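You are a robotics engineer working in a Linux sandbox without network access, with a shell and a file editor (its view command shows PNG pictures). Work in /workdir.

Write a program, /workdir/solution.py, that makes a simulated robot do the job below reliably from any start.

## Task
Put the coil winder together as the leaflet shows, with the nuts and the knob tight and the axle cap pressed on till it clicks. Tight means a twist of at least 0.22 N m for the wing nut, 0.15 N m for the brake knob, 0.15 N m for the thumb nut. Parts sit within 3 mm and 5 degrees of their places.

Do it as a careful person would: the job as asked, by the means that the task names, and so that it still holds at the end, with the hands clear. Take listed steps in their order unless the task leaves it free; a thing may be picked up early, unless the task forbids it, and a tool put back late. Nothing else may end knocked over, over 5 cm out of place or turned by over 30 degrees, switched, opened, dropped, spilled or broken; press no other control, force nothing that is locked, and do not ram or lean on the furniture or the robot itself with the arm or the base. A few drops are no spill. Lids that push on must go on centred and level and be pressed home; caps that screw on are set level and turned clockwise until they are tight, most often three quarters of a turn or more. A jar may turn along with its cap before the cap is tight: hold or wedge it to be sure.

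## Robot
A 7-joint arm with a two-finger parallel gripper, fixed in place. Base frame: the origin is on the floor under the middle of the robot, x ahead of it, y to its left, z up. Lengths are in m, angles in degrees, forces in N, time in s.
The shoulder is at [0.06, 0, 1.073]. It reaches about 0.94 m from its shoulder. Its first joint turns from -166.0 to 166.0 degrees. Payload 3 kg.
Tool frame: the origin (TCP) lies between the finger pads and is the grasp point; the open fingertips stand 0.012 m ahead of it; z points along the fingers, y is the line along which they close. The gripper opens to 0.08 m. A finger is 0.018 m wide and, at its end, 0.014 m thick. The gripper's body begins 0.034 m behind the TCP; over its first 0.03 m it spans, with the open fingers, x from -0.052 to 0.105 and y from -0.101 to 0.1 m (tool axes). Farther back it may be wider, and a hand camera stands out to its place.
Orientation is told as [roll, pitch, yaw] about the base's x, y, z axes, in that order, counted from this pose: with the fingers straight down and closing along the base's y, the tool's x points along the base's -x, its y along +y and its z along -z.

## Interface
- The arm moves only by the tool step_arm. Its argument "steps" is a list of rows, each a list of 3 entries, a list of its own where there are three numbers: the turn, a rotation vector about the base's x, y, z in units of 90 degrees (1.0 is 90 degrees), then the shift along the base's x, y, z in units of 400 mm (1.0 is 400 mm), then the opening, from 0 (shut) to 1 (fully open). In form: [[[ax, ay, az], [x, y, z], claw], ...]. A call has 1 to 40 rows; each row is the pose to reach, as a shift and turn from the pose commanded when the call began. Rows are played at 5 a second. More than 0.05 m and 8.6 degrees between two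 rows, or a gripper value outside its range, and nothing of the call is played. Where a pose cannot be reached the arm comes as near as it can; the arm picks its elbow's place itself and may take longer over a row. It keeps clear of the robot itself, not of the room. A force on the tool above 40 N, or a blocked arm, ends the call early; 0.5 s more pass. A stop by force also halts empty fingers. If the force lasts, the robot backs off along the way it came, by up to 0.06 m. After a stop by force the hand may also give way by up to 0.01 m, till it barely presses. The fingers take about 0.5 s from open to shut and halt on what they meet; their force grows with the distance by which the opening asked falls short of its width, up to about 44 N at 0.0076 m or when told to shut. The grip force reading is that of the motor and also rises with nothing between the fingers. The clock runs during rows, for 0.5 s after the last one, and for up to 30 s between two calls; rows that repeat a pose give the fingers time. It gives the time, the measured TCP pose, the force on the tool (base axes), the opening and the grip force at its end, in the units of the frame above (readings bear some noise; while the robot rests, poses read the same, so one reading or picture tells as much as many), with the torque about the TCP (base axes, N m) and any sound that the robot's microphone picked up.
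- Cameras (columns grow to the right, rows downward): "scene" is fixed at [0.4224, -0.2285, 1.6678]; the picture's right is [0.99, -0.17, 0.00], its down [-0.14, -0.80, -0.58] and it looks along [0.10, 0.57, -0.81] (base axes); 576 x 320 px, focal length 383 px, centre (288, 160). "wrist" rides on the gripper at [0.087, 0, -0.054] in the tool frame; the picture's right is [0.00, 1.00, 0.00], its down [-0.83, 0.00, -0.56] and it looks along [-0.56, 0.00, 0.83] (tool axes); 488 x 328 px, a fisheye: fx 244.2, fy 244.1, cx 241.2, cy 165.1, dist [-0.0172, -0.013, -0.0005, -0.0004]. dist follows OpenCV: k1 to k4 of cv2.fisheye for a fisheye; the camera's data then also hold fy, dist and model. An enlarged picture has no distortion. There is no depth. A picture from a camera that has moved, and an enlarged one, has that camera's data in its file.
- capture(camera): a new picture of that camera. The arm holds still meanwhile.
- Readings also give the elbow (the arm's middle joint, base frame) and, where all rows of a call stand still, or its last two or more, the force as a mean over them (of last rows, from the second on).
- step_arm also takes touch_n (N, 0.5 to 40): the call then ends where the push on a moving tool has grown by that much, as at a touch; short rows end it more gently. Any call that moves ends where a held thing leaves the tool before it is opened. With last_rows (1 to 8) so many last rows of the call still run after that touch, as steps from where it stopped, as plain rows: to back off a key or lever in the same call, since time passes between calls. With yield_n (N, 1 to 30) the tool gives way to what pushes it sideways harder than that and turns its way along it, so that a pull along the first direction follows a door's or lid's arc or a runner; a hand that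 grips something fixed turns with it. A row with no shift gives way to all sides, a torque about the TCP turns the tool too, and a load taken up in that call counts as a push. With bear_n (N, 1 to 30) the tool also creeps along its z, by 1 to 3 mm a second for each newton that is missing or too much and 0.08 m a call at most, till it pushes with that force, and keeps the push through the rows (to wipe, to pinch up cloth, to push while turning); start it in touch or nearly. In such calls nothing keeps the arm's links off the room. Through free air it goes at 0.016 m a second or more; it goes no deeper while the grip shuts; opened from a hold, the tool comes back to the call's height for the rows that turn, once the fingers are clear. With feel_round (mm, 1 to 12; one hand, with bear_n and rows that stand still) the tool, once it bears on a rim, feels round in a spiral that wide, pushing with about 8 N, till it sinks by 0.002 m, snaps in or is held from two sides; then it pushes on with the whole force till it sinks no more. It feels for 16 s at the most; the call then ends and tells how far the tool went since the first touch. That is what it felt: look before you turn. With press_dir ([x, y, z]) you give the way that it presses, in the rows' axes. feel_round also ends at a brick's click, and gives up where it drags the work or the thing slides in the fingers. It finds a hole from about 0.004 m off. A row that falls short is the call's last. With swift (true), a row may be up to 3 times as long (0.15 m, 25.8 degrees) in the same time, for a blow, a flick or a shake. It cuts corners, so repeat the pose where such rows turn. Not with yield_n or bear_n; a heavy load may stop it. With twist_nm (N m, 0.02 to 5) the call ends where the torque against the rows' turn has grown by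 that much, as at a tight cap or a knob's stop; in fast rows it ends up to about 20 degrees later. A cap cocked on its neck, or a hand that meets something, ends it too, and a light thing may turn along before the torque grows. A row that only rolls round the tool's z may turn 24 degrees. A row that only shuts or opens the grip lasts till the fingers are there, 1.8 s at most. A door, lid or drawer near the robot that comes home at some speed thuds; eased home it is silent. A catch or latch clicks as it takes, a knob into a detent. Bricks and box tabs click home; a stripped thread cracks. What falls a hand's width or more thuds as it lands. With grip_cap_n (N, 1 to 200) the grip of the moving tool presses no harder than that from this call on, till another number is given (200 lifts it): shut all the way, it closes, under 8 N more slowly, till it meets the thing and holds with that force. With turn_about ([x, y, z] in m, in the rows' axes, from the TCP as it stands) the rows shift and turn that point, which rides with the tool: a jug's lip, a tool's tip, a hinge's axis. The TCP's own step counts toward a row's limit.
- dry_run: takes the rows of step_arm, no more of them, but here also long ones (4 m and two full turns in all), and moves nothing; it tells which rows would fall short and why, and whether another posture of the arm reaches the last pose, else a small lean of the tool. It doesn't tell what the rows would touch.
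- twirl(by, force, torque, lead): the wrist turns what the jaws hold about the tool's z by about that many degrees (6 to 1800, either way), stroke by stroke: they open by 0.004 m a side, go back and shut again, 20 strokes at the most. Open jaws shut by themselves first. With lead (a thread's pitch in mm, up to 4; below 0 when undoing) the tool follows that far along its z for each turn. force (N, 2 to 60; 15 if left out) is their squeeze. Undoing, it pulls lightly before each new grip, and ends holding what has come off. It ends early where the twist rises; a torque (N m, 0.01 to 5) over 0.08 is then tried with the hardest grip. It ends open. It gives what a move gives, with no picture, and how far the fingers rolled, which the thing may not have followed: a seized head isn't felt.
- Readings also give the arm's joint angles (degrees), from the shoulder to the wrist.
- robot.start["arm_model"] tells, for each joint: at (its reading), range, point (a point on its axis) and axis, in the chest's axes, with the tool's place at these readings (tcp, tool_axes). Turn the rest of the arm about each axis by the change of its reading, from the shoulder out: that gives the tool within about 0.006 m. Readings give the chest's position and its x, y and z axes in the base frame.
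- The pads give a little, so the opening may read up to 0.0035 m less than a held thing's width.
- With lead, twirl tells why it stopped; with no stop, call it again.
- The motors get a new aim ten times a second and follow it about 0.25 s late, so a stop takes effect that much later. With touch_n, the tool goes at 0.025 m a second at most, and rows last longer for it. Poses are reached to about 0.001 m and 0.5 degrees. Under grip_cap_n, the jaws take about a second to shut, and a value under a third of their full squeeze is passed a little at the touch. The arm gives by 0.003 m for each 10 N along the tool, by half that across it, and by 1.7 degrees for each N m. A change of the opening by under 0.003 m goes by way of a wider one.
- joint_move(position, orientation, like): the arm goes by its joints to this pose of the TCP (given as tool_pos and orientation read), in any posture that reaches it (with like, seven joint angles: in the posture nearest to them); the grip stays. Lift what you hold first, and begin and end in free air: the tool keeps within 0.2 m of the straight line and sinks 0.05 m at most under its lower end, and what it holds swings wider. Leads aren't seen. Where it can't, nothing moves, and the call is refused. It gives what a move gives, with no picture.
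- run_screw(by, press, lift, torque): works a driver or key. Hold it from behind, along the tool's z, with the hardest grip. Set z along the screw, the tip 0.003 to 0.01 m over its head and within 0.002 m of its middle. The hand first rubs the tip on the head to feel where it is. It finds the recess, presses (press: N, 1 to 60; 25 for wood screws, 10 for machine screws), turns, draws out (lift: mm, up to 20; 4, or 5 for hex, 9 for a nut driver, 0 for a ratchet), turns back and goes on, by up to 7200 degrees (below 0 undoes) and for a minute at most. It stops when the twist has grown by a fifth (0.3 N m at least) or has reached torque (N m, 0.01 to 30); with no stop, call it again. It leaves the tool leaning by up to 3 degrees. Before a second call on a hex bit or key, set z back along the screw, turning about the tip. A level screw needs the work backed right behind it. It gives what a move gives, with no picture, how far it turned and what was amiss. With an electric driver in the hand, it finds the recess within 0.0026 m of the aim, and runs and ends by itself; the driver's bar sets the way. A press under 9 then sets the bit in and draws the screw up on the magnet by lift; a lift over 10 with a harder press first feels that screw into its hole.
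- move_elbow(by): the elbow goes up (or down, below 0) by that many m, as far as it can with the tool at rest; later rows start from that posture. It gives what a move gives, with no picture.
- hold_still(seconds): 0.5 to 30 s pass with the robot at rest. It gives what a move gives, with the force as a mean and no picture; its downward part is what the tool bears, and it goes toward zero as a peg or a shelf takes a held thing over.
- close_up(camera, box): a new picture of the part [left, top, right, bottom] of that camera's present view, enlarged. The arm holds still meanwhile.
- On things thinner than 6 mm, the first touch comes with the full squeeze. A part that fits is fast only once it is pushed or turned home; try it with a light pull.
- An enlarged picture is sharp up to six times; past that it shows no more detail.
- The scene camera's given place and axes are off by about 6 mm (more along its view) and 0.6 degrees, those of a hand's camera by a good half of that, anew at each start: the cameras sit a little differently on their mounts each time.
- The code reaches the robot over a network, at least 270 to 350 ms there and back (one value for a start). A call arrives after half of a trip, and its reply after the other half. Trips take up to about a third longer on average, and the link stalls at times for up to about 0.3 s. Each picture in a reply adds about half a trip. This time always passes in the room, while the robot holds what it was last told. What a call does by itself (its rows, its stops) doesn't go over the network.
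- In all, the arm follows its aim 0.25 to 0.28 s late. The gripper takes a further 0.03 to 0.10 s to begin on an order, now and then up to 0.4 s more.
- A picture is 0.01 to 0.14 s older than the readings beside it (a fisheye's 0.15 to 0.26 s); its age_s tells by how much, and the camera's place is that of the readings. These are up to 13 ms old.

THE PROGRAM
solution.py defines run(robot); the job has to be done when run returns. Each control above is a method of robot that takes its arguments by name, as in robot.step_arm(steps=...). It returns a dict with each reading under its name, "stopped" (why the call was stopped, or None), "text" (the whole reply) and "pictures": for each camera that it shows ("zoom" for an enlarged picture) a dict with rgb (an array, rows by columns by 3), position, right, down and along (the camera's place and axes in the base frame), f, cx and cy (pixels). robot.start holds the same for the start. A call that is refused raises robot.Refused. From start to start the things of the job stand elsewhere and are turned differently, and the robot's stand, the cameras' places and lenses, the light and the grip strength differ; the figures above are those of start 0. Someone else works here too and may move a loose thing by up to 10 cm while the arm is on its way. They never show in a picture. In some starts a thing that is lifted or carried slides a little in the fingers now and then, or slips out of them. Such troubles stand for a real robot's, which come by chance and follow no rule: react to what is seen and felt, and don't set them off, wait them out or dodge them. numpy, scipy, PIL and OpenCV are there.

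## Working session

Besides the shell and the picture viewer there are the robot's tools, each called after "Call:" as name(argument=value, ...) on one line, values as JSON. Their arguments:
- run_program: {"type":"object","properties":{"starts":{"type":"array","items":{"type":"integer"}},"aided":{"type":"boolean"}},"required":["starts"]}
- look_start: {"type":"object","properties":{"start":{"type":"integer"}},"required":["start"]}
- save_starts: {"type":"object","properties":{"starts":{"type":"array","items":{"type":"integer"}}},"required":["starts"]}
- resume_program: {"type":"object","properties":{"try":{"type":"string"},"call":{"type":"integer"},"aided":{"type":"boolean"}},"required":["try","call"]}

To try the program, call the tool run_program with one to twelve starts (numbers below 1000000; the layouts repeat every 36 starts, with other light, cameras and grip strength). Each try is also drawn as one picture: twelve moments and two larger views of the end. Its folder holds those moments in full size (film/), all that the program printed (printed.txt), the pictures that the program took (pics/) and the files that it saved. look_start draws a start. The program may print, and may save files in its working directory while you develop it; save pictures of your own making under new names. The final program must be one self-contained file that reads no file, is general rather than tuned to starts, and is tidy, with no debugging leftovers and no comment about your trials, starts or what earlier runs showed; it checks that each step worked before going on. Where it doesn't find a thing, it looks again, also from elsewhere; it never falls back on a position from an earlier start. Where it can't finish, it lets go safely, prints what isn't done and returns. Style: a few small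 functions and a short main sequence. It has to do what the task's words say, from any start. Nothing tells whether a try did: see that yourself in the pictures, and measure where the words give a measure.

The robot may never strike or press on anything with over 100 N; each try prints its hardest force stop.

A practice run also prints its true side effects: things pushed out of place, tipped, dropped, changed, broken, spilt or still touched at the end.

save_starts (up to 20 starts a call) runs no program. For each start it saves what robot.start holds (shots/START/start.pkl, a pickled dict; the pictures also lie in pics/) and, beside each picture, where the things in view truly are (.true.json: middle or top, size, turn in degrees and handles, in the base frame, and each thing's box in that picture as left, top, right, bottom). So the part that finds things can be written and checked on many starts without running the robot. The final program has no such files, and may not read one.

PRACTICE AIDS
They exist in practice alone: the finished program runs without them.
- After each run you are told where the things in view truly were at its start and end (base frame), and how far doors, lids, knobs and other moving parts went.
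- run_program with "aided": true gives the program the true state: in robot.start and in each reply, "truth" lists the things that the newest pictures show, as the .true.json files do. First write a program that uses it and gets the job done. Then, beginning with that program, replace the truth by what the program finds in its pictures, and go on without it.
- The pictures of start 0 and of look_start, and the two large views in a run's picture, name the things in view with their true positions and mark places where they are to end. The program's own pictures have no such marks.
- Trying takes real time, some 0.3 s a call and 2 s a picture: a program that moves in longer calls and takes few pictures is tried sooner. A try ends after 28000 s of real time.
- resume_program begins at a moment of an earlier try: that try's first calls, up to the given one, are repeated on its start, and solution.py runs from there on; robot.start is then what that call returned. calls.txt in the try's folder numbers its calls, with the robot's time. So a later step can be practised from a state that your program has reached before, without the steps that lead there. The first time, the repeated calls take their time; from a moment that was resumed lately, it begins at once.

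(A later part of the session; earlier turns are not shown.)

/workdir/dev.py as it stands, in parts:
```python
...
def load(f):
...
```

```bash
cd /workdir; cat src/c.py; cat src/rec.py
```

```text
def hand_balls(opening):
    """Rows of x, y, z and radius of balls that fill the hand, in the tool's frame."""
    gap = opening / 2
    fingers = [(x, s * (gap + y), FINGERTIP - 2, 2) for s in (-1, 1) for x in (-7, -2.3, 2.3, 7) for y in (2, 7, 12)]
    fingers += [(x, s * (gap + r), z, r) for s in (-1, 1) for x, z, r in ((-2, 2, 8), (2, 2, 8), (0, -8, 11), (0, -24, 14))]
    body = [(x, y, -44, 10) for x in (-11, 11) for y in np.linspace(-93, 93, 17)] + [(0, 0, -44, 10)]
    body += [(0, y, -76, 28) for y in np.linspace(-76, 76, 7)]
    body += [(x, y, z, 9) for x in (-32, -45) for y in (-12, 0, 12) for z in (-53, -75)]
    camera = [(94, 0, -68, 23), (100, -9, -53, 8), (100, 9, -53, 8), (108, 0, -85, 18), (55, 0, -88, 13)]
    wrist = [(0, 0, -140, 55), (0, 0, -190, 60), (0, 0, -250, 60)]
    return np.array(fingers + body + camera + wrist)


def summit(part):
    """The highest point of the part's body, or the middle of its top."""
    uphill = UP - part.axes[:, 2] * part.axes[2, 2]
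    return part.face + (0 if part.upright else part.kind.body.radius * uphill / np.linalg.norm(uphill))


def blocks_of(part):
    """Rows of x, y, yaw, half length, half width, rounding and top of blocks that enclose the part."""
    yaw = direction(part.axes[:, 0])
    if not part.upright:
        return [(*part.middle[:2], 0, 0, 0, part.kind.body.radius, summit(part)[2])]
    own = {COVER: [(0, 29.5, 43, 0, 8)], WING_NUT: [(0, 0, 0, 9, 11), (0, 19, 0, 2, 20)],
           WHEEL: [(0, 0, 0, 29, 16), (20, 0, 0, 5, 44)], MANDREL: [(0, 0, 0, 28, 33), (0, 0, 0, 3.5, 124)]}
    return [(*(part.at + x * toward(yaw))[:2], yaw, length, width, rounding, part.at[2] + top) for x, length, width, rounding, top
            in own.get(part.kind, [(0, 0, 0, part.kind.body.radius, part.kind.body.top + 0.5)])]


PLATE_BLOCKS = [(*PLATE_MIDDLE[:2], 0, PLATE_SIZE[0] / 2, PLATE_SIZE[1] / 2, 0, PLATE_TOP), (*PLATE_MIDDLE[:2], 0, 202, 13, 0, 8)]
TILES = [np.array([x, y, 0.0]) for row, y in enumerate((-170, 10, 190)) for x in (-460, -230, 0, 230, 460)[::(-1) ** row]]
SURE = 0.36
POSTS = [*ROLLER_PINS, *COVER_STUDS, *STUD_SHOULDERS, BRAKE_STUD, SPOOL_STUD, BUSHING, AXLE, replace(AXLE, radius=13, top=36)]


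def block_distance(points, blocks):
    x, y, yaw, length, width, rounding, top = np.array(blocks, np.float32).T
    flat = (points[..., :1] - x + 1j * (points[..., 1:2] - y)) * np.exp(-1j * np.radians(yaw))
    beyond = np.abs(flat.real) - length, np.abs(flat.imag) - width
    side = np.hypot(*np.maximum(beyond, 0)) + np.minimum(np.maximum(*beyond), 0) - rounding
    return np.maximum(side, points[..., 2:] - top).min(-1)


class Bench:
    """What is known to stand on the table, and the ways around it."""

    def __init__(self, arm, leaflet):
        self.arm, self.leaflet = arm, leaflet
        self.loose, self.fitted = [], []

    def blocks(self, wary=False):
        """With wary, tall loose things count as if they might have been moved."""
        loose = [block for part in self.loose for block in blocks_of(part)]
        if wary:
            loose = [(*block[:5], block[5] + 100 * (block[6] > 40), block[6]) for block in loose]
        return (loose + PLATE_BLOCKS + [(post.x, post.y, 0, 0, 0, post.radius, post.top) for post in POSTS]
                + [block for part in self.fitted for block in blocks_of(part)] + [(*self.arm.shoulder[:2], 0, 0, 0, 110, 600)])

    def clearance(self, poses, balls, wary=False):
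        """How far the balls stay from everything at each of the poses."""
        blocks, gaps = self.blocks(wary), []
        for pose in poses:
            points = pose.at + balls[:, :3] @ pose.axes.T
            table = np.where(balls[:, 2] < -20, points[:, 2], np.inf)
            gaps.append((np.min([block_distance(points, blocks), self.leaflet.distance(points) - 4, table], 0) - balls[:, 3]).min())
        return np.array(gaps)

    def travel(self, goal):
        """Goes up, across and down to the goal, no higher than it takes to pass everything."""
        arm, start = self.arm, self.arm.aim
        balls = hand_balls(max(arm.opening, arm.aim_opening))
        if arm.held:
            balls = np.vstack([balls, arm.held.balls()])
        routes = [start, goal], [start, arm.drawn_in(start), arm.drawn_in(goal), goal]
        for z, route in product(np.arange(max(start.at[2], goal.at[2]), 420, 8), routes):
            stops = [stop.level(z) for stop in route]
            poses = [pose for leg in zip(stops, stops[1:]) for pose in arm.path(*leg, pace=12)]
            if all(arm.reaches(pose, leeway=5) for pose in poses):
                gaps = self.clearance(poses, balls, wary=True)
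                if gaps.min() > np.clip(min(gaps[0], gaps[-1]) - 1, 1, 8):
                    break
        else:
            raise Trouble("there is no free way")
        if z > start.at[2] + 1:
            arm.move(stops[0], 25)
        arm.anchor()
        for stop in stops[1:]:
            arm.move(stop)
        if z > goal.at[2] + 1:
            self.descend(goal, balls)

    def descend(self, goal, balls):
        """Goes down briskly as far as nothing can be in the way, and from there by feel."""
        levels = [goal.level(z) for z in np.arange(goal.at[2], self.arm.aim_at[2], 10)]
        free = [pose for pose, gap in zip(levels, self.clearance(levels, balls, wary=True)) if gap > 5]
        if free:
            self.arm.move(free[0], 30)
        if self.arm.aim_at[2] > goal.at[2] + 1 and self.arm.feel(goal, 5) > 2:
            raise Trouble("something is in the way")

    def hidden(self, view, point):
        return self.leaflet.hides(view, point) or block_distance(at_height(point, -20), PLATE_BLOCKS) < 3

    def forget(self, part):
        self.loose = [other for other in self.loose if other is not part]

    def enter(self, parts):
        """Adds the parts to the loose ones; of two at one place, the better seen one stays."""
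        parts, self.loose = sorted(self.loose + parts, key=lambda part: -part.evidence), []
        for part in parts:
            room = part.kind.body.radius * (0.5 if part.score > SURE else 1.5)
            rivals = [other for other in self.loose if other.evidence < np.inf or other.kind is part.kind or part.score < 0.45]
            if all(block_distance(at_height(part.at, 0), blocks_of(other)) > room for other in rivals):
                self.loose.append(part)

    def scan(self, middle, aside=0):
        """Looks at the table around middle and notes what stands there."""
        self.travel(self.arm.outlook(at_height(middle, 0), aside))
        view = self.arm.look(at_height(middle, 0), 310)
        wood = colours(view)["wood"]
        self.loose = [part for part in self.loose if view.sample(wood, part.rim()[None]).mean() < 0.8]
        self.enter(detect(view, middle, 220, self.hidden))
        return view

    def stray(self, views, kind, middle):
        """The best guess at an unknown part of that kind around middle, on whatever it has fallen."""
        def vacant(places):
            known = [block for part in self.loose + self.fitted if part.score > SURE for block in blocks_of(part)]
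            free = np.minimum(block_distance(places, known + PLATE_BLOCKS), self.leaflet.distance(places)) > 2
            return free & (np.minimum(block_distance(places, self.blocks()), places[..., 2]) < kind.body.radius + 8)

        places = np.vstack([grid(at_height(middle, z), 150, 150, 3) for z in range(4, 100, 3)])
        patches = np.min([patchiness(view, kind, places) for view in views], 0).ravel()
        places = places.reshape(-1, 3)[np.argsort(-patches)[:20000]]
        fits = fit_strays(views, kind, np.vstack([places[vacant(places)], middle])[:1000])
        return max((replace(part, score=part.score * vacant(part.middle)) for part in fits), key=lambda part: part.score)

    def find(self, kind, count):
        """A loose part of that kind. While fewer than count are known, it looks on from the hand's place outward."""
        def stock(score):
            return [part for part in self.loose if part.kind is kind and part.score > score]

        here = self.arm.at
        for middle in [here, *sorted(TILES, key=lambda tile: spread(tile - here))]:
            views = [self.scan(middle, aside) for aside in (0, -150, 150) if len(stock(SURE)) < count]
            if len(stock(SURE)) >= count:
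                break
            stray = self.stray(views, kind, middle)
            note("stray", kind.name, stray.score, stray.at, stray.axes[:, 2], at=stray.at, axes=stray.axes, kind=kind)  #DEV
            if stray.score > SURE:
                self.enter([stray])
        if not stock(0):
            raise Missing(f"a {kind.name} is nowhere to be seen")
        return stock(0)[0]

    def ease(self, places):
        """How easily a part can be taken at each of the places on the table; zero at best."""
        blocks, reach = self.blocks(), spread(places - self.arm.shoulder)
        wants = [block_distance(places - 200 * UP, blocks) - 70, 740 - reach, reach - 380,
                 0.5 * (block_distance(places, [block for block in blocks if block[6] > 100]) - 125),
                 0.5 * (self.leaflet.distance(places + 60 * UP) - 130)]
        return np.minimum(wants, 0).sum(0)

    def free_spot(self, near):
        """A roomy place on the table by the plate, well within reach."""
        places = grid(np.array([0.0, -70, 0]), 340, 130, 10).reshape(-1, 3)
        return places[np.argmax(self.ease(places) - 0.02 * spread(places - near))]


import pickle as _pk, time as _tm, traceback as _tb, sys as _sys
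class Recorder:
    def __init__(s, robot):
        s._r=robot; s.start=robot.start; s.Refused=robot.Refused; s.log=[]; s.tag=None; s.t0=_tm.time(); s._add('start',{},robot.start)
    def _add(s,name,kw,r):
        r=dict(r)
        if r.get('pictures'):
            r['pictures']={k:{**p,'rgb':cv2.imencode('.jpg',p['rgb'][...,::-1],[cv2.IMWRITE_JPEG_QUALITY,95,cv2.IMWRITE_JPEG_SAMPLING_FACTOR,0x111111])[1].tobytes()} for k,p in r['pictures'].items()}
        f=_sys._getframe(2); st=[]
        while f and len(st)<8 and f.f_code.co_name not in('run','_job'): st.append(f.f_code.co_name); f=f.f_back
        s.log.append(dict(name=name,kw=kw,r=r,tag=s.tag,stack=st[::-1]))
    def __getattr__(s,name):
        def call(**kw):
            r=getattr(s._r,name)(**kw); s._add(name,kw,r); return r
        return call
_job=run
def run(robot):
    global REC
    REC=Recorder(robot)
    try: _job(REC)
    except Exception: print(_tb.format_exc())
    finally:
        _pk.dump(REC.log,open('log.pkl','wb'))
        print('## calls',len(REC.log),'sim',max(l['r'].get('time',0) for l in REC.log),'real',round(_tm.time()-REC.t0))
def note(*a,**kw):
    t=' '.join(x if isinstance(x,str) else str(np.round(x,2 if np.ndim(x)==0 else 1)) if x is not None else '-' for x in a)
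    t=' '.join(t.split())
    if 'kind' in kw: kw['kind']=kw['kind'].name
    REC.log[-1].setdefault('notes',[]).append((t,kw))
def snapshot(bench,steps):
    a=bench.arm; P=lambda ps:[(p.kind.name,p.at.tolist(),p.axes.tolist(),float(p.score),min(float(p.evidence),1e9)) for p in ps]
    if globals().get('RESUME') and not RESUME.get('used'):
        RESUME['used']=True; del steps[:len(steps)-RESUME['left']]; del steps[RESUME.get('n',99):]
    REC.log[-1]['snap']=dict(left=len(STEPS)-STEPS.index(steps[0]),arm={k:np.array(getattr(a,k)).tolist() for k in 'origin frame mount_at mount_axes aim_at aim_axes aim_opening'.split()},
        leaflet=(bench.leaflet.at.tolist(),bench.leaflet.axes.tolist()),loose=P(bench.loose),fitted=P(bench.fitted))
def resumed(arm):
    K={k.name:k for k in KINDS}; P=lambda ps:[Part(K[n],np.array(a),np.array(x),s,e) for n,a,x,s,e in ps]
    for k,v in RESUME['arm'].items(): setattr(arm,k,np.array(v) if isinstance(v,list) else v)
    b=Bench(arm,Leaflet(*map(np.array,RESUME['leaflet']))); b.loose,b.fitted=P(RESUME['loose']),P(RESUME['fitted'])
    REC.log[0].update(frame=(arm.origin, arm.frame), mount=(arm.mount_at, arm.mount_axes))
    return b
```

```bash
cd /workdir; cat src/d.py
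```

```text
@dataclass(frozen=True)
class Hold:
    """A way to grip a part: the fingertips stand at height over its foot and x off its axis."""
    width: float
    height: float
    force: float = 20
    every: int = 10
    x: float = 0.0


HOLDS = {
    ROLLER: [Hold(22, 5)], COVER: [Hold(59, 1.5, 30, 180)], THUMB_NUT: [Hold(22, 2.5)], FELT: [Hold(28, 1.5)],
    SPRING: [Hold(12, 6)], KNOB: [Hold(28, 2.5)], CORK: [Hold(48, 1.5)], SPOOL: [Hold(58, 34, 30)],
    WING_NUT: [Hold(18, 4, 20, 180), Hold(42, 6)], WHEEL: [Hold(58, 2.5, 30, 180), Hold(58, 2, 30), Hold(10, 24, 30, x=20)],
    CAP: [Hold(18, 4, 30)], MANDREL: [Hold(7, 100, 30)],
}
TILTS = ((0,), (-8, 8), (-15, 15), (22,), (30,), (38,), (46,), (52,))


@dataclass(eq=False)
class Held:
    """A part in the fingers, with its place and axes in the tool's frame."""
    kind: Kind
    at: np.ndarray
    axes: np.ndarray
    taken_from: np.ndarray

    def balls(self):
        rim = [self.at + self.axes @ (share * self.kind.extent * toward(turn))
               for turn in np.arange(0.0, 360, 30) for share in (0.4, 1)]
        return np.c_[rim, np.full(len(rim), 2.0)]

    def pose(self, foot, heading):
        """The pose of the tool that stands the part's foot at the place."""
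        pose = Pose(foot, heading, np.clip(righting_tilt(self.axes[:, 2]), -20, 50))
        return replace(pose, at=foot - pose.axes @ self.at)


def righting_tilt(axis):
    """The tilt of the tool that stands an axis, given in the tool's frame, upright."""
    return direction([-axis[2], axis[0]])


def fingertips_at(point, *angles):
    """The pose in which the shut fingers' lowest edge is level with the point."""
    pose = Pose(point, *angles)
    return pose.raised(np.abs(pose.axes[2]) @ [9, 14, FINGERTIP])


def best_pose(bench, poses, opening, least):
    """Of the reachable poses with at least that much room, a roomy one that takes little turning."""
    arm, hand, wide = bench.arm, hand_balls(opening), hand_balls(opening + 24)
    poses = [pose for pose in poses if arm.reaches(pose) and arm.reaches(pose.raised(120))]
    gaps = zip(poses, *(bench.clearance(poses, balls) for balls in (hand, wide[wide[:, 2] > 5], hand[hand[:, 2] < -30])))
    merits = {pose: min(gap, 6) + 0.2 * min(beside, 6) + 0.15 * min(behind, 25) - 0.005 * abs(arm.roll(pose) - arm.roll(arm.aim))
              for pose, gap, beside, behind in gaps if gap > least}
    return max(merits, key=merits.get, default=None)


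def plan_grasp(bench, part):
    """The hold, the pose and the opening for taking the part, with the least tilt; None if there is no room."""
    yaw, axis = direction(part.axes[:, 1]) + 90 * (part.kind is not COVER), part.axes[:, 2]
    for tilts, hold, slack in product(TILTS, HOLDS[part.kind], (14, 8)):
        tip = part.at + part.axes @ [hold.x, 0, hold.height + 3] - 3 * UP
        poses = [fingertips_at(at_height(tip, max(tip[2], 1.5)), yaw + turn, tilt) for tilt in tilts for turn in range(0, 360, hold.every)]
        poses = [pose for pose in poses if abs(axis @ pose.axes[:, 1]) < 0.12 and -40 < righting_tilt(axis @ pose.axes) < 70]
        pose = best_pose(bench, poses, hold.width + slack, 2.5)
        if pose:
            return hold, pose, hold.width + slack
    return None


def approach(bench, part, pose):
    """Hovers over the pose and takes a close look at the part; gives the pose set right by it."""
    arm, kind = bench.arm, part.kind
    bench.travel(pose.level(max(105, pose.at[2] + 70)))
    view = arm.look(part.face + 30 * UP * (kind is MANDREL), 2 * kind.extent + 60)
    seen = refit(view, part, 6)
    note("hover", kind.name, seen.score, seen.at - part.at, pose.heading % 360, pose.tilt, at=seen.at, axes=seen.axes, kind=kind)  #DEV
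    if seen.score < 0.25 or part.upright and view.sample(colours(view)[kind.colour], seen.rim()[None]).mean() < 0.4:
        raise Trouble("it is not where it was seen")
    turn = seen.axes @ part.axes.T
    pose = Pose(seen.at + turn @ (pose.at - part.at), pose.heading + direction(turn[:, 0]), pose.tilt)
    part.at, part.axes = seen.at, seen.axes
    arm.move(pose.level(arm.aim_at[2]))
    return pose


def sight_held(arm):
    """Corrects where the part sits in the fingers from a picture; gives the size of the correction."""
    held = arm.held
    view = arm.look(arm.at + arm.axes @ (held.at + held.axes @ held.kind.body.tip), 2 * held.kind.body.radius + 34)
    expected, axes = arm.at + arm.axes @ held.at, arm.axes @ held.axes
    shapes = (held.kind.body, Drum(4, 6, 0.5)) if held.kind is MANDREL else held.kind.shapes
    near, far = (locate(view, shapes, expected, span, [axes]) for span in (1.2, 12))
    score, at, _ = far if far[0] > near[0] + 0.05 else near
    held.at = (at - arm.at) @ arm.axes
    note("held", held.kind.name, score, (at - expected) @ arm.axes, arm.opening, at=at, axes=axes, kind=held.kind)  #DEV
    return np.linalg.norm(at - expected)


def grip(bench, part, hold, pose, opening):
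    """Goes down around the part and shuts the fingers on it."""
    arm = bench.arm
    arm.aim_opening = opening
    if arm.feel(approach(bench, part, pose), 5) > 2:
        raise Trouble("the fingers met something on the way down")
    arm.fingers(0, hold.force)
    if not 0.75 * min(hold.width, 2 * part.kind.body.radius) - 1 < arm.opening < hold.width + 3:
        raise Trouble("the fingers did not get hold of it")
    bench.forget(part)
    arm.held = Held(part.kind, (part.at - arm.at) @ arm.axes * [1, hold.x != 0, 1], arm.axes.T @ part.axes, part.at)


def let_go(arm, rise):
    arm.held = None
    arm.fingers(arm.opening + 8)
    arm.move(arm.aim.raised(rise), 12)


def put_down(bench):
    """Stands the held part on a free place of the table, or the mandrel back in its block."""
    arm, held = bench.arm, bench.arm.held
    spot = held.taken_from if held.kind is MANDREL else bench.free_spot(arm.at)
    poses = [held.pose(spot, heading) for heading in range(0, 360, 10)]
    lowest = max(poses[0].at[2], fingertips_at(UP, 0, poses[0].tilt).at[2])
    pose = best_pose(bench, [pose.level(lowest) for pose in poses], arm.opening + 8, 0)
    if not pose:
        raise Trouble("there is no room to put it down")
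    bench.travel(pose.raised(30))
    arm.feel(pose.raised(6), 5)
    arm.feel(pose.raised(-4), 1, 3)
    note("down", held.kind.name, spot, pose.tilt, arm.at - pose.at)  #DEV
    bench.enter([Part(held.kind, spot, spin("z", direction(pose.axes @ held.axes[:, 0])), 1, np.inf)])
    let_go(arm, 45)


def drag(bench, part):
    """Draws a part that cannot be gripped toward an easier place, with the shut fingertips on top of it."""
    arm = bench.arm
    options = ([fingertips_at(summit(part) + 4 * UP, heading, *(lean * toward(way)[:2]))
                for heading, way in product(range(0, 360, 10), range(0, 360, 30))] for lean in range(0, 50, 7))
    pose = next(filter(None, (best_pose(bench, poses, 0, 0.5) for poses in options)), None)
    if not pose:
        raise Trouble("the fingers cannot get at it")
    arm.aim_opening = 0
    pose = approach(bench, part, pose)
    bench.forget(part)
    carried = Held(part.kind, (part.at + 4 * UP - pose.at) @ pose.axes, pose.axes.T, part.at).balls()

    def merit(shift):
        poses = arm.path(pose, replace(pose, at=pose.at + shift), 8)
        gaps = [bench.clearance([pose, *poses], balls) for balls in (hand_balls(0), carried)]
        jam = sum(min(gap.min() - min(gap[0], 2), 0) for gap in gaps) - 100 * (not arm.reaches(poses[-1]))
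        return bench.ease(at_height(part.at + shift, 0)) + 20 * jam - 0.1 * spread(shift)

    shift = max((length * toward(way) for length in (30, 55, 80) for way in range(0, 360, 15)), key=merit)
    note("drag", part.kind.name, part.at, shift)  #DEV
    arm.feel(pose.raised(2), 5)
    arm.feel(pose.raised(-10), 0.7, 2)
    arm.play(arm.path(arm.aim, replace(arm.aim, at=arm.aim_at + shift), 5), bear_n=6, press_dir=[0, 0, -1])
    arm.move(arm.aim.raised(30), 10)


def on_post(part, step):
    return part.upright and spread(part.at - step.post.tip) < 3 and part.at[2] < step.post.top - 1.5


def fetch(bench, step):
    """Takes the step's part; one that is awkward to grip is first brought to a better place.

    Tells whether it has lifted the part, and not just gripped it where it already is on its post.
    """
    arm, count = bench.arm, sum(later.kind is step.kind for later in STEPS[STEPS.index(step):])
    for _ in range(6):
        part = bench.find(step.kind, count)
        try:
            grasp = plan_grasp(bench, part)
            if not grasp:
                drag(bench, part)
                continue
            grip(bench, part, *grasp)
        finally:
            bench.forget(part)
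        if on_post(part, step):
            return False
        square = part.upright and grasp[0] is HOLDS[step.kind][0] and (grasp[1].tilt == 0 or step.kind is MANDREL)
        if square:
            sight_held(arm)
        arm.move(arm.aim.raised(25), 8)
        if square:
            return True
        put_down(bench)
    raise Trouble("it cannot be gripped squarely")


def foot_height(arm):
    return (arm.at + arm.axes @ arm.held.at)[2]


def free_arc(bench, step):
    """The longest run of headings through which the hand can turn a nut, lowest first."""
    at = at_height(step.post.tip, step.seat + HOLDS[step.kind][0].height + FINGERTIP)
    headings, hand = bench.arm.bearing(at) + 225 + np.arange(-140, 141, 5), hand_balls(0)
    free = bench.clearance([Pose(at, heading) for heading in headings], hand[hand[:, 2] < -30]) > 4
    run = max((run[1:] for run in np.split(np.r_[0, headings], np.flatnonzero(~free) + 1)), key=len)
    if len(run) < 19:
        raise Trouble("there is no room to turn it")
    return run[0], run[-1]


def set_on(bench, step):
    """Carries the held part to its post and lowers it onto the post's tip."""
    arm, held = bench.arm, bench.arm.held
    if step.torque:
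        headings = [free_arc(bench, step)[1]]
    elif step.kind.period:
        headings = np.arange(0, 360, step.kind.period) - direction(Pose(UP, 0).axes @ held.axes[:, 0])
    else:
        headings = range(0, 360, 10)
    pose = best_pose(bench, [held.pose(at_height(step.post.tip, step.release), h) for h in headings], arm.opening + 8, -3)
    if not pose:
        raise Trouble("there is no room for the hand at its place")
    bench.travel(held.pose(step.post.tip + 14 * UP, pose.heading))
    if sight_held(arm) > 1 and step.kind is not MANDREL:
        raise Trouble("it has slid in the fingers")
    top = held.pose(step.post.tip, pose.heading)
    arm.feel(top.raised(3), 2)
    note("aim", arm.at + arm.axes @ held.at - step.post.tip, pose.heading % 360)  #DEV
    arm.feel(top.raised(-4.5), 1)
    note("depth", step.post.top - foot_height(arm))  #DEV


def find_post(arm, step):
    """Feels for the post with the held part's hole, unless it has gone on already."""
    if foot_height(arm) > step.post.top - 2.5:
        arm.play([arm.aim] * 2, bear_n=8, feel_round=4, grip_cap_n=200)
        note("felt", step.post.top - foot_height(arm), arm.at + arm.axes @ arm.held.at - step.post.tip, (arm.reading["stopped"] or "")[18:50])  #DEV
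    if foot_height(arm) > step.post.top - 2.5:
        raise Trouble("it does not go on")


def slide_down(bench, step):
    arm = bench.arm
    find_post(arm, step)
    for short, pace in ((4, 4), (0, 1.5), (0, 1)):
        way = foot_height(arm) - step.release - short
        if way > 1.2:
            arm.feel(arm.aim.raised(-way), pace)
    note("left", foot_height(arm) - step.release)  #DEV


def holds_fast(arm):
    """Tries the held part with a light pull."""
    rest = arm.aim
    arm.play(arm.path(rest, rest.raised(3), 1) + [rest.raised(3)] * 3)
    pull = -arm.reading["contact_force"][2]
    note("pull", pull)  #DEV
    arm.move(rest, 1.5)
    return pull > 2


def press_home(bench, step):
    arm = bench.arm
    arm.fingers(0)
    for force in (12, 18, 26):
        arm.feel(arm.aim.raised(step.seat - 6 - foot_height(arm)), 1, force)
        note("press", force, foot_height(arm), str(arm.reading.get("heard")))  #DEV
        arm.move(arm.aim.raised(0.3 * arm.reading["contact_force"][2]), 1)
        if holds_fast(arm):
            return
    raise Trouble("it does not click on")


def rolling(start, degrees, pitch=0.0):
    """Poses that roll the hand clockwise, going down with the thread."""
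    turns = np.linspace(0, degrees, int(abs(degrees) / 20) + 2)[1:]
    return [Pose(start.at - UP * pitch * turn / 360, start.heading - turn) for turn in turns]


def tighten(arm, step, room):
    """Turns the nut on in small steps with the hardest grip; tells whether it has got tight."""
    arm.fingers(0)
    twists = [0.0] * 8
    for _ in range(int(min(room, 90) / 3)):
        arm.play(rolling(arm.aim, 3, step.pitch))
        twists.append(arm.reading["ft_torque"][2])
        if min(twists[-2:]) > step.torque + 0.1 or np.mean(twists[-8:]) > step.torque + 0.06:
            note("tight", *twists[8:], arm.at[2] - FINGERTIP - step.seat)  #DEV
            return True
    note("loose", *twists[8:])  #DEV
    return False


def screw_down(bench, step):
    """Runs a nut down stroke by stroke and tightens it."""
    arm, hold = bench.arm, HOLDS[step.kind][0]
    low, high = free_arc(bench, step)
    height, turned = step.seat + hold.height + FINGERTIP + 0.7, 0.0

    def room():
        return (arm.aim.heading - low + 30) % 360 - 30

    while turned < 3500:
        before = room()
        free = arm.play(rolling(arm.aim, before, step.pitch), twist_nm=0.12)
        if arm.held and not holds_fast(arm):
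            raise Trouble("its thread does not catch")
        arm.held = None
        note("stop", turned + before - room()) if not free else 0  #DEV
        if not free and tighten(arm, step, room()):
            return
        turned += max(before - room(), 60)
        back = high - low - room()
        if step.kind is WING_NUT:
            back = 180 * ((back + 5) // 180) or 90 * ((back + 5) // 90) * (high - low < 180)
        arm.fingers(2 * step.kind.extent + 10)
        start = Pose(at_height(step.post.tip, arm.aim_at[2] + height - arm.at[2]), arm.aim.heading)
        if not arm.play([start] + rolling(start, -back)):
            raise Trouble("the hand cannot turn back")
        arm.fingers(0, hold.force)
    raise Trouble("it turns without getting tight")


@dataclass(frozen=True)
class Step:
    """A part goes on a post; its foot is let go at the height release and ends at seat."""
    kind: Kind
    post: Drum
    seat: float
    release: float
    finish: object = slide_down
    torque: float = 0.0
    pitch: float = 1.0


STEPS = [
    *(Step(ROLLER, pin, 16, 24.5) for pin in ROLLER_PINS),
    Step(COVER, Drum(0, 44), 29, 31),
    *(Step(THUMB_NUT, stud, 37, 37, screw_down, 0.15) for stud in COVER_STUDS),
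    Step(FELT, BRAKE_STUD, 16, 19),
    Step(FELT, BRAKE_STUD, 24, 25),
    Step(SPRING, BRAKE_STUD, 32, 33),
    Step(KNOB, BRAKE_STUD, 52, 52, screw_down, 0.15),
    Step(CORK, SPOOL_STUD, 16, 39),
    Step(SPOOL, SPOOL_STUD, 24, 24.5),
    Step(WING_NUT, SPOOL_STUD, 74, 74, screw_down, 0.22, 1.25),
    Step(WHEEL, AXLE, 36, 36.5),
    Step(CAP, AXLE, 52, 52, press_home),
    Step(MANDREL, BUSHING, 18, 18.5),
]


def inspect(bench, step):
    """The part as it is seen in its seat: from close by or, in doubt, from three sides."""
    kind, seat = step.kind, at_height(step.post.tip, step.seat)
    part = fit_part(bench.arm.look(seat + kind.body.tip, 2 * kind.extent + 60), kind, seat, 3)
    note("check", kind.name, part.score, part.at - seat, direction(part.axes[:, 0]), at=part.at, axes=part.axes, kind=kind)  #DEV
    if part.score < 0.28 or spread(part.at - seat) > 1.3:
        views = [bench.scan(seat, aside) for aside in (0, -150, 150)]
        middles = np.vstack([grid(seat + kind.middle + z * UP, 3, 3, 3) for z in range(-9, 40, 3)]).reshape(-1, 3)
        part = max(fit_strays(views, kind, middles), key=lambda part: part.score)
        note("recheck", kind.name, part.score, part.at - seat, part.axes[:, 2], at=part.at, axes=part.axes, kind=kind)  #DEV
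        if part.score < 0.25 or not part.upright or np.linalg.norm(part.at - seat) > 2.8:
            raise Trouble("it does not sit in its place")
    return replace(part, score=1)


def free_hand(bench):
    """Puts down what the hand still holds, and lifts the hand clear."""
    arm = bench.arm
    if arm.held and arm.opening > 3:
        try:
            return put_down(bench)
        except Trouble as trouble:
            print(f"While putting it down: {trouble}.")
            note("TROUBLE down", str(trouble), arm.at)  #DEV
    let_go(arm, 25)


def carry_out(bench, step):
    for _ in range(7):
        try:
            if fetch(bench, step):
                set_on(bench, step)
            step.finish(bench, step)
            let_go(bench.arm, 60)
            bench.fitted.append(inspect(bench, step))
            return
        except Trouble as trouble:
            print(f"The {step.kind.name}: {trouble}.")
            note("TROUBLE", step.kind.name, str(trouble), bench.arm.at)  #DEV
            free_hand(bench)
    raise Trouble(f"the {step.kind.name} could not be fitted")


def explore(arm):
    """Finds the plate, the leaflet and the loose parts."""
    for _ in range(3):
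        search_plate(arm)
        if calibrate(arm):
            break
    else:
        raise Missing("the winder's pins cannot be made out")
    arm.move(arm.outlook(np.zeros(3)))
    bench = Bench(arm, find_leaflet(arm.look()))
    REC.log[0].update(frame=(arm.origin, arm.frame), mount=(arm.mount_at, arm.mount_axes))  #DEV
    for tile in TILES:
        bench.scan(tile)
    note("survey", len(bench.loose), *[f"{p.kind.name}:{p.score:.2f}" for p in bench.loose if p.score < .4])  #DEV
    return bench


def run(robot):
    arm, steps = Arm(robot), list(STEPS)
    try:
        bench = explore(arm)
        while steps:
            snapshot(bench, steps)  #DEV
            carry_out(bench, steps[0])
            steps.pop(0)
        print("The coil winder is put together.")
    except (Trouble, Missing, robot.Refused) as trouble:
        print(f"Stopped: {trouble}. Not done: {', '.join(dict.fromkeys(step.kind.name for step in steps))}.")
    arm.held, arm.aim_opening = None, min(arm.opening + 10, 80)
    arm.play(arm.path(arm.aim, arm.aim.level(max(240, arm.at[2])), 20))
```

```bash
cd /workdir; cat dev.py; echo ------; cat notes.py; echo ------; cat lg.py; echo ------; cat res.py; echo -----; cat show.py; ls runs | tail -15; df -h . | tail -1
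```

```text
import pickle,glob,time,sys,os
for _f in sorted(glob.glob('src/[a-e].py')): exec(compile(open(_f).read(),_f,'exec'))
np.set_printoptions(suppress=True,linewidth=200,precision=2)
class Stub: pass
def load(f):
    L=pickle.load(open(f,'rb')); last=None
    for i,l in enumerate(L):
        if 'tool_pos' in l['r']: last=l['r']
        l['reading']=last; l['i']=i
        for p in (l['r'].get('pictures') or {}).values():
            p['rgb']=np.ascontiguousarray(cv2.imdecode(np.frombuffer(p['rgb'],np.uint8),1)[...,::-1]); l['pic']=p
    r=Stub(); r.capture=lambda camera:L[0]['r']; r.hold_still=lambda seconds:L[0]['r']; arm=Arm(r)
    if 'frame' in L[0]: arm.origin,arm.frame=L[0]['frame']
    if 'mount' in L[0]: arm.mount_at,arm.mount_axes=L[0]['mount']
    return arm,L
def V(arm,l):
    arm.reading=l['reading']; return arm.view(l['pic'])
def mont(ims,cols,scale=1,out='v/a.png'):
    ims=[cv2.resize(i,None,fx=scale,fy=scale,interpolation=cv2.INTER_AREA) for i in ims]
    h=max(i.shape[0] for i in ims);w=max(i.shape[1] for i in ims); M=np.zeros((h*-(-len(ims)//cols),w*cols,3),np.uint8)
    for k,i in enumerate(ims): M[k//cols*h:k//cols*h+i.shape[0],k%cols*w:k%cols*w+i.shape[1]]=i if i.ndim==3 else i[...,None]
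    cv2.imwrite(out,M[...,::-1])
def dots(im,uv,c=(0,255,255),r=1):
    for u in uv.reshape(-1,2):
        if abs(u).max()<1e4: cv2.circle(im,tuple(int(round(x*16)) for x in u),int(r*16),c,-1,cv2.LINE_AA,4)
    return im
def label(im,t,at=(4,16),s=.55,c=(255,255,0)):
    cv2.putText(im,t,tuple(int(a) for a in at),0,s,(0,0,0),3,cv2.LINE_AA);cv2.putText(im,t,tuple(int(a) for a in at),0,s,c,1,cv2.LINE_AA); return im
class Replay:
    class Refused(Exception): pass
    def __init__(s,L): s.L=L; s.i=0; s.start=L[0]['r']; s.log=[{}]
    def __getattr__(s,name):
        def call(**kw):
            s.i+=1
            if s.i>=len(s.L) or s.L[s.i]['name']!=name: raise EOFError((s.i,name))
            return s.L[s.i]['r']
        return call
def note(*a,**kw): print(*[x if isinstance(x,str) or x is None else np.round(x,2) for x in a])
------
import pickle,sys,glob,re
pat=sys.argv[2] if len(sys.argv)>2 else '.'
for f in sorted(glob.glob(f'runs/{sys.argv[1]}/log.pkl')):
    print('==',f.split('/')[1],end=' ')
    for i,l in enumerate(pickle.load(open(f,'rb'))):
        for t,kw in l.get('notes',[]):
            if re.search(pat,t):
                for w in ('grooved ','steel ','brake ',' disc','wire ','hand ','axle ','winding ',' pad'): t=t.replace(w,'')
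                print(('\n%d '%i if t.startswith(('hover','TROUBLE')) else '| ')+t,end=' ')
    print()
------
exec(open('dev.py').read())
f=sys.argv[1]; arm,L=load(f if f.endswith('pkl') else glob.glob(f'runs/*{f}/log.pkl')[0])
for l in L[int(sys.argv[2]):int(sys.argv[3])]:
    r=l['r']; kw={k:v for k,v in l['kw'].items() if k not in('steps','box','position','orientation','like','camera')}
    s=f"{l['i']} {'>'.join(x for x in l['stack'] if x not in('play','move','call'))[-34:]} {l['name'][:5]} {len(l['kw'].get('steps',[])) or ''} {' '.join(f'{k}={v}' for k,v in kw.items())}"
    if 'tool_pos' in r:
        arm.reading=r; A=arm.axes
        s+=f" t{r['time']:.0f} {arm.at.round(1)} h{(direction(A[:,1])+90)%360:.0f}/{np.degrees(np.arcsin(A[2,0])):.0f} F{(np.array(r['contact_force'])@arm.frame).round().astype(int)} T{r['ft_torque'][2]} o{r['opening']*1000:.1f} q{r['joint angles'][2]:.0f},{r['joint angles'][3]:.0f},{r['joint angles'][6]:.0f} {(r['stopped'] or '')[:70]} {'REACH' if 'out of reach' in r['text'] else ''} {r.get('heard','')}"
    print(' '.join(s.split()))
------
# python3 res.py TRY STEP_INDEX [N] : builds a solution.py that resumes there
import pickle,sys,os
L=pickle.load(open(f'runs/{sys.argv[1]}/log.pkl','rb'))
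i,s=[(i,l['snap']) for i,l in enumerate(L) if 'snap' in l and l['snap']['left']==18-int(sys.argv[2])][0]
s['n']=int(sys.argv[3]) if len(sys.argv)>3 else 99
os.system('sh mk.sh'); open('solution.py','a').write(f'\nRESUME={s!r}\nexplore=resumed\n'+(open(sys.argv[4]).read() if len(sys.argv)>4 else '')); print('log index',i,L[i]['name'],L[i-1]['r'].get('time'))
-----
exec(open('dev.py').read())
import re
K={k.name:k for k in KINDS}; ims=[]
for f in sorted(glob.glob(f'runs/{sys.argv[1]}/log.pkl')):
    arm,L=load(f)
    for l in L:
        for t,kw in l.get('notes',[]):
            if re.search(sys.argv[2],f"{l['i']} {t}") and 'pic' in l and 'kind' in kw:
                v=V(arm,l); im=v.rgb.copy(); dots(im,v.project(outline(v,K[kw['kind']].shapes,kw['at'],kw['axes'])[0]),r=1.2)
                ims.append(label(im,f"{f.split('start')[1][:-8]}:{l['i']} "+t.replace(kw['kind'],'')[:34],s=.7,at=(4,20)))
print(len(ims)); mont(ims[:int(sys.argv[5]) if len(sys.argv)>5 else 24],int(sys.argv[3]),float(sys.argv[4]))
016_start0
016_start1
016_start10
016_start15
016_start2
017_start0
017_start1
017_start10
017_start13
017_start15
017_start2
017_start3
017_start4
017_start5
017_start7
/dev/vda        252G  2.6G   79G   4% /
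```

```bash
cd /workdir; python3 notes.py '017_start3' 'stop|tight|loose|pull|TROUBLE' | cut -c1-2500; python3 notes.py '017_start[04]' 'stop|tight|loose|pull' | cut -c1-2000;  python3 notes.py '017_start15' 'stop|tight|loose|pull' | cut -c1-2000
```

```text
== 017_start3 
96 TROUBLE roller the fingers did not get hold of it [ 272. -215.5 17.1] | pull 8.6 | stop 2065.2 | loose 0.11 0.06 0.19 0.21 0.17 0.19 0.19 0.15 0.06 0.02 0.03 -0.03 0.08 0.08 0.17 0.22 0.07 0.15 0.11 0.1 0.06 0.01 0.07 0.07 0.19 0.23 0.13 0.18 0.13 0.04 | stop 2155.8 | loose 0.22 0.14 0.09 0.08 0.06 0.08 0.0 0.02 0.13 0.16 0.15 0.19 0.16 0.04 0.11 0.07 0.06 0.05 0.1 0.12 0.21 0.12 0.12 0.04 0.08 0.08 0.07 0.02 0.08 0.12 | stop 2246.69 | loose 0.16 0.14 0.12 0.14 0.14 0.07 0.08 0.04 0.12 0.11 0.24 0.12 0.16 0.09 0.12 0.08 0.02 -0.04 0.07 0.1 0.19 0.17 0.16 0.13 0.11 0.07 0.05 -0.07 0.1 0.12 | stop 2338.99 | loose 0.2 0.13 0.21 0.06 0.06 0.05 0.06 0.02 0.09 0.15 0.19 0.2 0.12 0.07 0.07 0.0 0.06 -0.05 0.07 0.1 0.15 0.18 0.12 0.14 0.1 0.07 0.04 -0.01 0.05 0.07 | stop 2432.79 | loose 0.28 0.13 0.2 0.17 0.13 0.05 0.08 0.02 0.06 0.2 0.17 0.18 0.14 0.15 0.07 0.02 0.07 -0.01 0.11 0.14 0.17 0.19 0.14 0.13 0.13 0.05 0.01 0.05 0.1 0.09 | stop 2527.09 | loose 0.2 0.11 0.16 0.2 0.11 0.01 0.11 0.02 0.08 0.15 0.24 0.2 0.14 0.18 0.11 0.06 0.05 0.01 -0.01 0.1 0.19 0.2 0.16 0.13 0.08 0.1 0.09 0.02 0.03 0.07 | stop 2623.08 | loose 0.22 0.16 0.15 0.16 0.13 0.09 0.06 0.01 0.09 0.14 0.15 0.14 0.19 0.14 0.14 0.09 0.07 0.02 0.06 0.17 0.14 0.17 0.12 0.16 0.05 0.04 0.07 0.06 0.07 0.17 | stop 2720.18 | loose 0.21 0.1 0.11 0.12 0.07 0.11 0.04 -0.02 0.11 0.15 0.21 0.19 0.16 0.13 0.12 0.01 0.04 -0.01 0.07 0.13 0.19 0.23 0.13 0.17 0.12 0.08 0.0 -0.02 0.1 0.17 | stop 2817.98 | loose 0.24 0.15 0.1 0.16 0.13 0.02 0.04 -0.02 -0.03 0.07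 0.18 0.19 0.15 0.13 0.08 0.04 0.09 -0.04 0.03 0.09 0.19 0.19 0.1 0.11 0.08 0.08 0.02 -0.02 0.11 0.13 | stop 2915.98 | loose 0.13 0.12 0.13 0.17 0.1 0.11 0.07 -0.02 0.06 0.18 0.17 0.23 0.15 0.15 0.08 0.04 0.07 0.02 0.02 0.14 0.15 0.16 0.09 0.16 0.1 0.05 0.09 0.05 0.0 0.18 | stop 3015.47 | loose 0.21 0.22 0.15 0.11 0.12 0.07 0.02 0.01 0.09 0.13 0.19 0.15 0.15 0.07 0.14 0.09 0.02 -0.04 0.06 0.16 0.21 0.13 0.12 0.07 0.09 0.05 0.04 0.0 0.13 0.17 | stop 3118.47 | loose 0.17 0.11 0.05 0.04 0.08 0.08 0.04 0.09 0.18 0.22 0.22 0.11 0.12 0.13 0.07 0.07 -0.01 0.06 0.13 0.19 0.19 0.16 0.13 0.09 0.06 0.09 0.06 0.05 0.14 0.14 | stop 3219.77 | loose 0.19 0.08 0.15 0.15 0.06 0.07 0.0 0.05 0.08 0.15 0.18 0.12 0.16 0.07 0.12 0.07 0.03 0.04 0.07 0.14 0.25 0.13 0.11 0.14 0.05 0.08 0.04 0.05 0.1 0.12 | stop 3322.97 | loose 0.25 0.11 0.1 0.1 0.07 0.05 -0.02 -0.05 0.14 0.11 0.21 0.19 0.1 0.03 0.11 0.02 0.02 0.08 0.14 0.14 0.16 0.17 0.18 0.11 0.07 0.11 0.0 0.05 0.07 0.12 | stop 3426
798 TROUBLE thumb nut it turns without getting tight [ -0.2 -33.4 53.1] 
== 017_start0 | pull 11.9 | stop 2073.4 | tight 0.22 0.23 0.27 0.31 2.3 | pull 8.4 | stop 2078.9 | tight 0.21 0.15 0.26 0.24 0.3 0.34 2.2 | pull 8.0 | stop 2062.1 | tight 0.1 0.1 0.06 0.07 0.15 0.05 0.15 0.18 0.19 0.24 0.27 0.29 2.5 | pull 5.5 | stop 1951.15 | tight 0.14 0.2 0.24 0.27 0.18 0.38 0.29 0.31 0.3 0.2 0.22 0.4 4.8 | pull 0.3 | pull -0.0 | pull 0.2 | pull 6.8 
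== 017_start4 | pull 7.6 | stop 2064.29 | tight 0.18 0.2 0.26 0.22 0.33 0.3 3.4 | pull 8.5 | stop 2068.0 | tight 0.1 0.13 0.27 0.21 0.2 0.29 0.23 0.38 3.5 | pull 4.6 | stop 2060.78 | tight 0.16 0.1 0.16 0.12 0.1 0.25 0.18 0.23 0.19 0.38 0.25 2.6 | pull 4.1 | stop 1952.07 | tight 0.12 0.1 0.24 0.16 0.2 0.28 0.23 0.21 0.13 0.21 0.27 0.38 0.48 3.9 | pull 0.9 | pull 0.5 | pull 4.1 
== 017_start15 | pull 8.8 | stop 2100.12 | tight 0.14 0.21 0.17 0.26 0.28 2.6 | pull 6.6 | stop 2074.81 | loose 0.04 0.01 0.04 0.08 0.04 0.08 0.11 0.14 0.18 0.26 0.23 0.25 0.24 0.18 0.16 0.1 0.13 0.03 0.02 0.13 0.22 0.28 0.24 0.15 0.18 0.14 0.03 0.02 0.04 0.16 | stop 2224.13 | loose 0.17 0.18 0.18 0.13 0.1 0.03 0.04 0.09 0.13 0.23 0.28 0.11 0.12 0.11 0.08 0.09 0.02 0.1 0.05 0.16 0.22 0.21 0.19 0.18 0.12 0.09 0.03 0.1 0.11 0.11 | stop 2317.44 | loose 0.19 0.13 0.19 0.14 0.07 0.04 0.04 0.1 0.26 0.2 0.15 0.19 0.2 0.15 0.11 0.04 -0.04 0.14 0.19 0.1 0.2 0.18 0.14 0.11 0.13 0.09 0.03 0.08 0.17 0.31 | stop 2410.95 | loose 0.19 0.2 0.14 0.08 0.12 0.05 0.06 0.12 0.06 0.22 0.22 0.2 0.14 0.05 0.04 0.08 0.05 0.08 0.12 0.17 0.26 0.13 0.14 0.17 0.07 0.0 0.02 0.06 0.15 0.2 | stop 2502.97 | loose 0.26 0.18 0.14 0.11 0.15 0.11 0.08 0.03 0.13 0.14 0.26 0.23 0.15 0.23 0.11 0.04 0.08 0.05 0.0 0.15 0.22 0.15 0.23 0.21 0.06 0.09 0.1 0.03 0.05 0.13 | stop 2597.48 | loose 0.12 0.25 0.16 0.15 0.06 0.06 0.06 0.02 0.1 0.17 0.26 0.12 0.2 0.16 0.15 0.11 0.05 0.05 0.09 0.17 0.19 0.16 0.13 0.17 0.15 0.11 0.11 0.02 0.08 0.19 | stop 2691.29 | loose 0.27 0.23 0.19 0.17 0.03 0.18 0.09 0.0 0.02 0.14 0.27 0.21 0.19 0.07 0.15 0.1 0.04 -0.01 0.05 0.09 0.17 0.17 0.17 0.15 0.17 0.09 0.07 0.06 0.0 0.15 | stop 2788.61 | loose 0.21 0.13 0.19 0.14 0.03 0.03 0.08 0.03 0.13 0.28 0.25 0.26 0.19 0.11 0.09 0.04 0.02 0.05 0.11 0.25 0.27 0.24 0.16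 0.1 0.14 0.05 -0.02 0.01 0.02 0.19 | stop 2885.62 | tight 0.25 0.15 0.18 0.18 0.15 0.09 0.07 0.02 0.12 0.22 0.28 0.26 2.1 | pull 5.8 | stop 2073.19 | tight 0.11 0.22 0.11 0.21 0.24 0.24 0.27 0.26 1.8 | pull 4.6 | stop 1951.85 | tight 0.06 0.17 0.13 0.13 0.12 0.12 0.15 0.13 0.23 0.24 0.29 0.45 0.47 4.7 | pull -0.2 | pull 5.7 
```

```bash
cd /workdir; python3 - <<'E'
import pickle
L=pickle.load(open('runs/017_start3/log.pkl','rb'))
for i,l in enumerate(L):
    for t,kw in l.get('notes',[]):
        if t.startswith('stop'): print(i,t,l['r']['time']); print(l['r']['text'][:900]); raise SystemExit
E
sed -n 1,3p runs/017_start3/calls.txt | cut -c1-200; grep -n -m2 'torque' runs/017_start3/calls.txt | cut -c1-300
```

```text
274 stop 2065.2 487.0
time: 487.0
tool_pos: [0.4215, 0.3476, 0.7928]
orientation: [0.0, -0.3, 123.7]
contact_force: [-0.5, 1.4, 1.2]
ft_torque: [0.08, -0.02, 0.05]
opening: 0.0212
grip_force: 18.1
joint angles: [18.3, 25.7, 22.2, 135.1, -24.4, 22.7, -62.5]
elbow: [0.247, 0.0948, 1.3251]
joints allow a turn about the tool's z of: [240.0, -170.0]
chest position: [-0.0, 0.0001, 1.0731]
chest axes: [[1.0, 0.0, 0.0], [0.0, 1.0, 0.0], [0.0, 0.0, 1.0]]
stopped in row 8: the torque grew by the amount asked; the commanded pose is now the measured one
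1 0.2 s capture
2 1.6 s hold_still
3 1.9 s capture
```

```bash
cd /workdir; cat > solution.py <<'E'
import numpy as np
def run(robot):
    def rows(deg,per,claw):
        n=max(1,int(round(abs(deg)/per))); return [[[0,0,-deg*(i+1)/n/90],[0,0,0],claw] for i in range(n)]
    still=lambda claw,n=2:[[[0,0,0],[0,0,0],claw]]*n
    def yaw():
        r=robot.capture(camera='wrist'); return [(t.get('turn'),t.get('middle')) for t in r['truth'] if 'thumb' in str(t.get('name',t))]
    def avg(n=6): return np.round([robot.hold_still(seconds=0.5)['ft_torque'][2] for _ in range(n)],2)
    print(yaw())
    print('long',[robot.hold_still(seconds=3)['ft_torque'][2] for _ in range(5)])
    for th in (0.15,0.18,0.2,0.22,0.24,0.26,0.3):
        robot.step_arm(steps=still(0.35))
        r0=robot.step_arm(steps=still(0),grip_cap_n=200)
        a=avg(4)
        r=robot.step_arm(steps=rows(40,2,0),twist_nm=th)
        d=(r0['orientation'][2]-r['orientation'][2])%360
        print(th,'base',a.mean().round(2),'turned',round(d,1),(r['stopped'] or '')[:20],r['grip_force'],r['opening'],avg(4),yaw())
        robot.step_arm(steps=still(0.35)); robot.step_arm(steps=rows(-d+7,20,0.35))
    robot.step_arm(steps=still(0),grip_cap_n=200)
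    for i in range(14):
        r=robot.step_arm(steps=rows(3,3,0)); a=avg(6); print(i,r['ft_torque'][2],a,a.mean().round(3),r['opening'])
    r=robot.twirl(by=-90,torque=0.2,lead=1); print(r['text'][-600:],yaw())
E
```

```text
(no output)
```

Call:
resume_program(try="017_start3", call=274, aided=true)

```text
start 3: the program ran to its end; ended at 784 s after 205 calls; force stops 0; side effects: none; picture: runs/018_start3/film.png
truly, at the start (base frame, m): cork disc middle [0.693, 0.148, 0.744], turned -87.0 degrees; wire spool middle [0.247, 0.521, 0.765], turned 8.0 degrees; felt pad middle [0.314, 0.362, 0.744], turned 71.0 degrees; felt pad middle [0.383, 0.236, 0.744], turned -101.0 degrees; steel spring middle [0.052, 0.67, 0.75], turned 179.0 degrees; grooved roller middle [0.376, 0.309, 0.746], turned -82.0 degrees; grooved roller middle [0.486, 0.028, 0.746], turned -22.0 degrees; grooved roller middle [0.47, 0.094, 0.746], turned -22.0 degrees; grooved roller middle [0.44, 0.155, 0.746], turned -41.0 degrees; grooved roller middle [0.247, 0.366, 0.746], turned 133.0 degrees; roller cover middle [0.607, 0.037, 0.744], turned 35.0 degrees; hand wheel middle [0.623, 0.23, 0.762], turned -163.0 degrees; winding mandrel middle [0.395, 0.644, 0.81], turned -12.0 degrees; wing nut middle [0.087, 0.496, 0.75], turned 176.0 degrees; brake knob middle [0.329, 0.696, 0.746], turned -179.0 degrees; thumb nut middle [0.414, 0.279, 0.744], turned 54.0 degrees
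truly, at the end (base frame, m): wire spool middle [0.247, 0.521, 0.765], turned 8.0 degrees; felt pad middle [0.314, 0.362, 0.744], turned 71.0 degrees; felt pad middle [0.383, 0.236, 0.744], turned -101.0 degrees; steel spring middle [0.052, 0.67, 0.75], turned 179.0 degrees; grooved roller middle [0.46, 0.343, 0.762], turned -175.0 degrees; grooved roller middle [0.463, 0.369, 0.762], turned -75.0 degrees; roller cover middle [0.445, 0.372, 0.773], turned 135.0 degrees; winding mandrel middle [0.395, 0.644, 0.81], turned -12.0 degrees; wing nut middle [0.087, 0.496, 0.75], turned 176.0 degrees; brake knob middle [0.329, 0.696, 0.746], turned -179.0 degrees; thumb nut middle [0.421, 0.348, 0.782], turned 154.0 degrees; thumb nut middle [0.367, 0.171, 0.744], turned -32.0 degrees; axle cap middle [0.216, 0.327, 0.747], turned -97.0 degrees; coil winder leaflet middle [0.713, 0.446, 0.873], turned -54.0 degrees; wooden block middle [0.395, 0.644, 0.753], turned -12.0 degrees
[(None, None)]
long [-0.04, 0.01, -0.05, -0.01, -0.02]
0.15 base 0.0 turned 3.0 stopped in row 3: th 23.8 0.0212 [-0.06  0.01 -0.07 -0.03] [(None, None)]
0.18 base 0.06 turned 39.9  23.4 0.0211 [0.08 0.02 0.01 0.13] [(None, None)]
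0.2 base 0.05 turned 39.6  24.1 0.0213 [0.14 0.01 0.1  0.12] [(None, None)]
0.22 base 0.02 turned 24.3 stopped in row 13: t 24.6 0.0214 [-0.03  0.13  0.09  0.12] [(None, None)]
0.24 base 0.02 turned 39.6  24.3 0.0212 [-0.06 -0.03 -0.11  0.  ] [(None, None)]
0.26 base -0.04 turned 39.9  23.5 0.0214 [ 0.03 -0.06 -0.04  0.07] [(None, None)]
0.3 base -0.01 turned 39.7  23.5 0.0215 [ 0.13 -0.02  0.01  0.13] [(None, None)]
0 0.12 [ 0.03 -0.06 -0.03  0.13  0.06  0.07] 0.033 0.0213
1 0.14 [ 0.09  0.08  0.1   0.    0.17 -0.06] 0.063 0.0216
2 0.1 [-0.05 -0.08  0.03 -0.06  0.06  0.  ] -0.017 0.0218
3 0.02 [-0.12 -0.12 -0.09 -0.03 -0.12 -0.09] -0.095 0.0214
4 0.04 [ 0.09  0.04  0.03  0.01 -0.12 -0.06] -0.002 0.0215
5 -0.1 [-0.06 -0.15 -0.08  0.   -0.06  0.03] -0.053 0.0212
6 0.02 [ 0.07 -0.05 -0.05 -0.04 -0.11 -0.06] -0.04 0.0212
7 0.1 [ 0.04  0.02  0.08 -0.05  0.06  0.04] 0.032 0.0211
8 0.1 [0.19 0.04 0.07 0.03 0.   0.1 ] 0.072 0.0212
9 0.17 [ 0.04  0.08  0.03  0.08 -0.04  0.19] 0.063 0.0212
10 0.17 [0.07 0.11 0.01 0.13 0.01 0.1 ] 0.072 0.0214
11 0.13 [ 0.2   0.05  0.1  -0.02 -0.01  0.08] 0.067 0.0211
12 0.11 [ 0.09  0.1   0.14 -0.06  0.03  0.07] 0.062 0.0217
13 0.09 [ 0.03  0.05 -0.03  0.04 -0.08  0.05] 0.01 0.0217
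time: 783.5
tool_pos: [0.4215, 0.3476, 0.7933]
orientation: [-0.2, -0.2, 121.7]
contact_force: [0.5, 0.0, 0.0]
mean force: [-0.04, 0.01, -0.18]
ft_torque: [0.0, 0.01, 0.0]
opening: 0.0349
grip_force: 0.2
joint angles: [14.7, 26.4, 25.4, 134.9, -28.4, 23.3, -57.6]
elbow: [0.253, 0.0899, 1.3245]
chest position: [-0.0, 0.0001, 1.0731]
chest axes: [[1.0, 0.0, 0.0], [0.0, 1.0, 0.0], [0.0, 0.0, 1.0]]
fingers rolled: -90.0
strokes: 2 [(None, None)]
```

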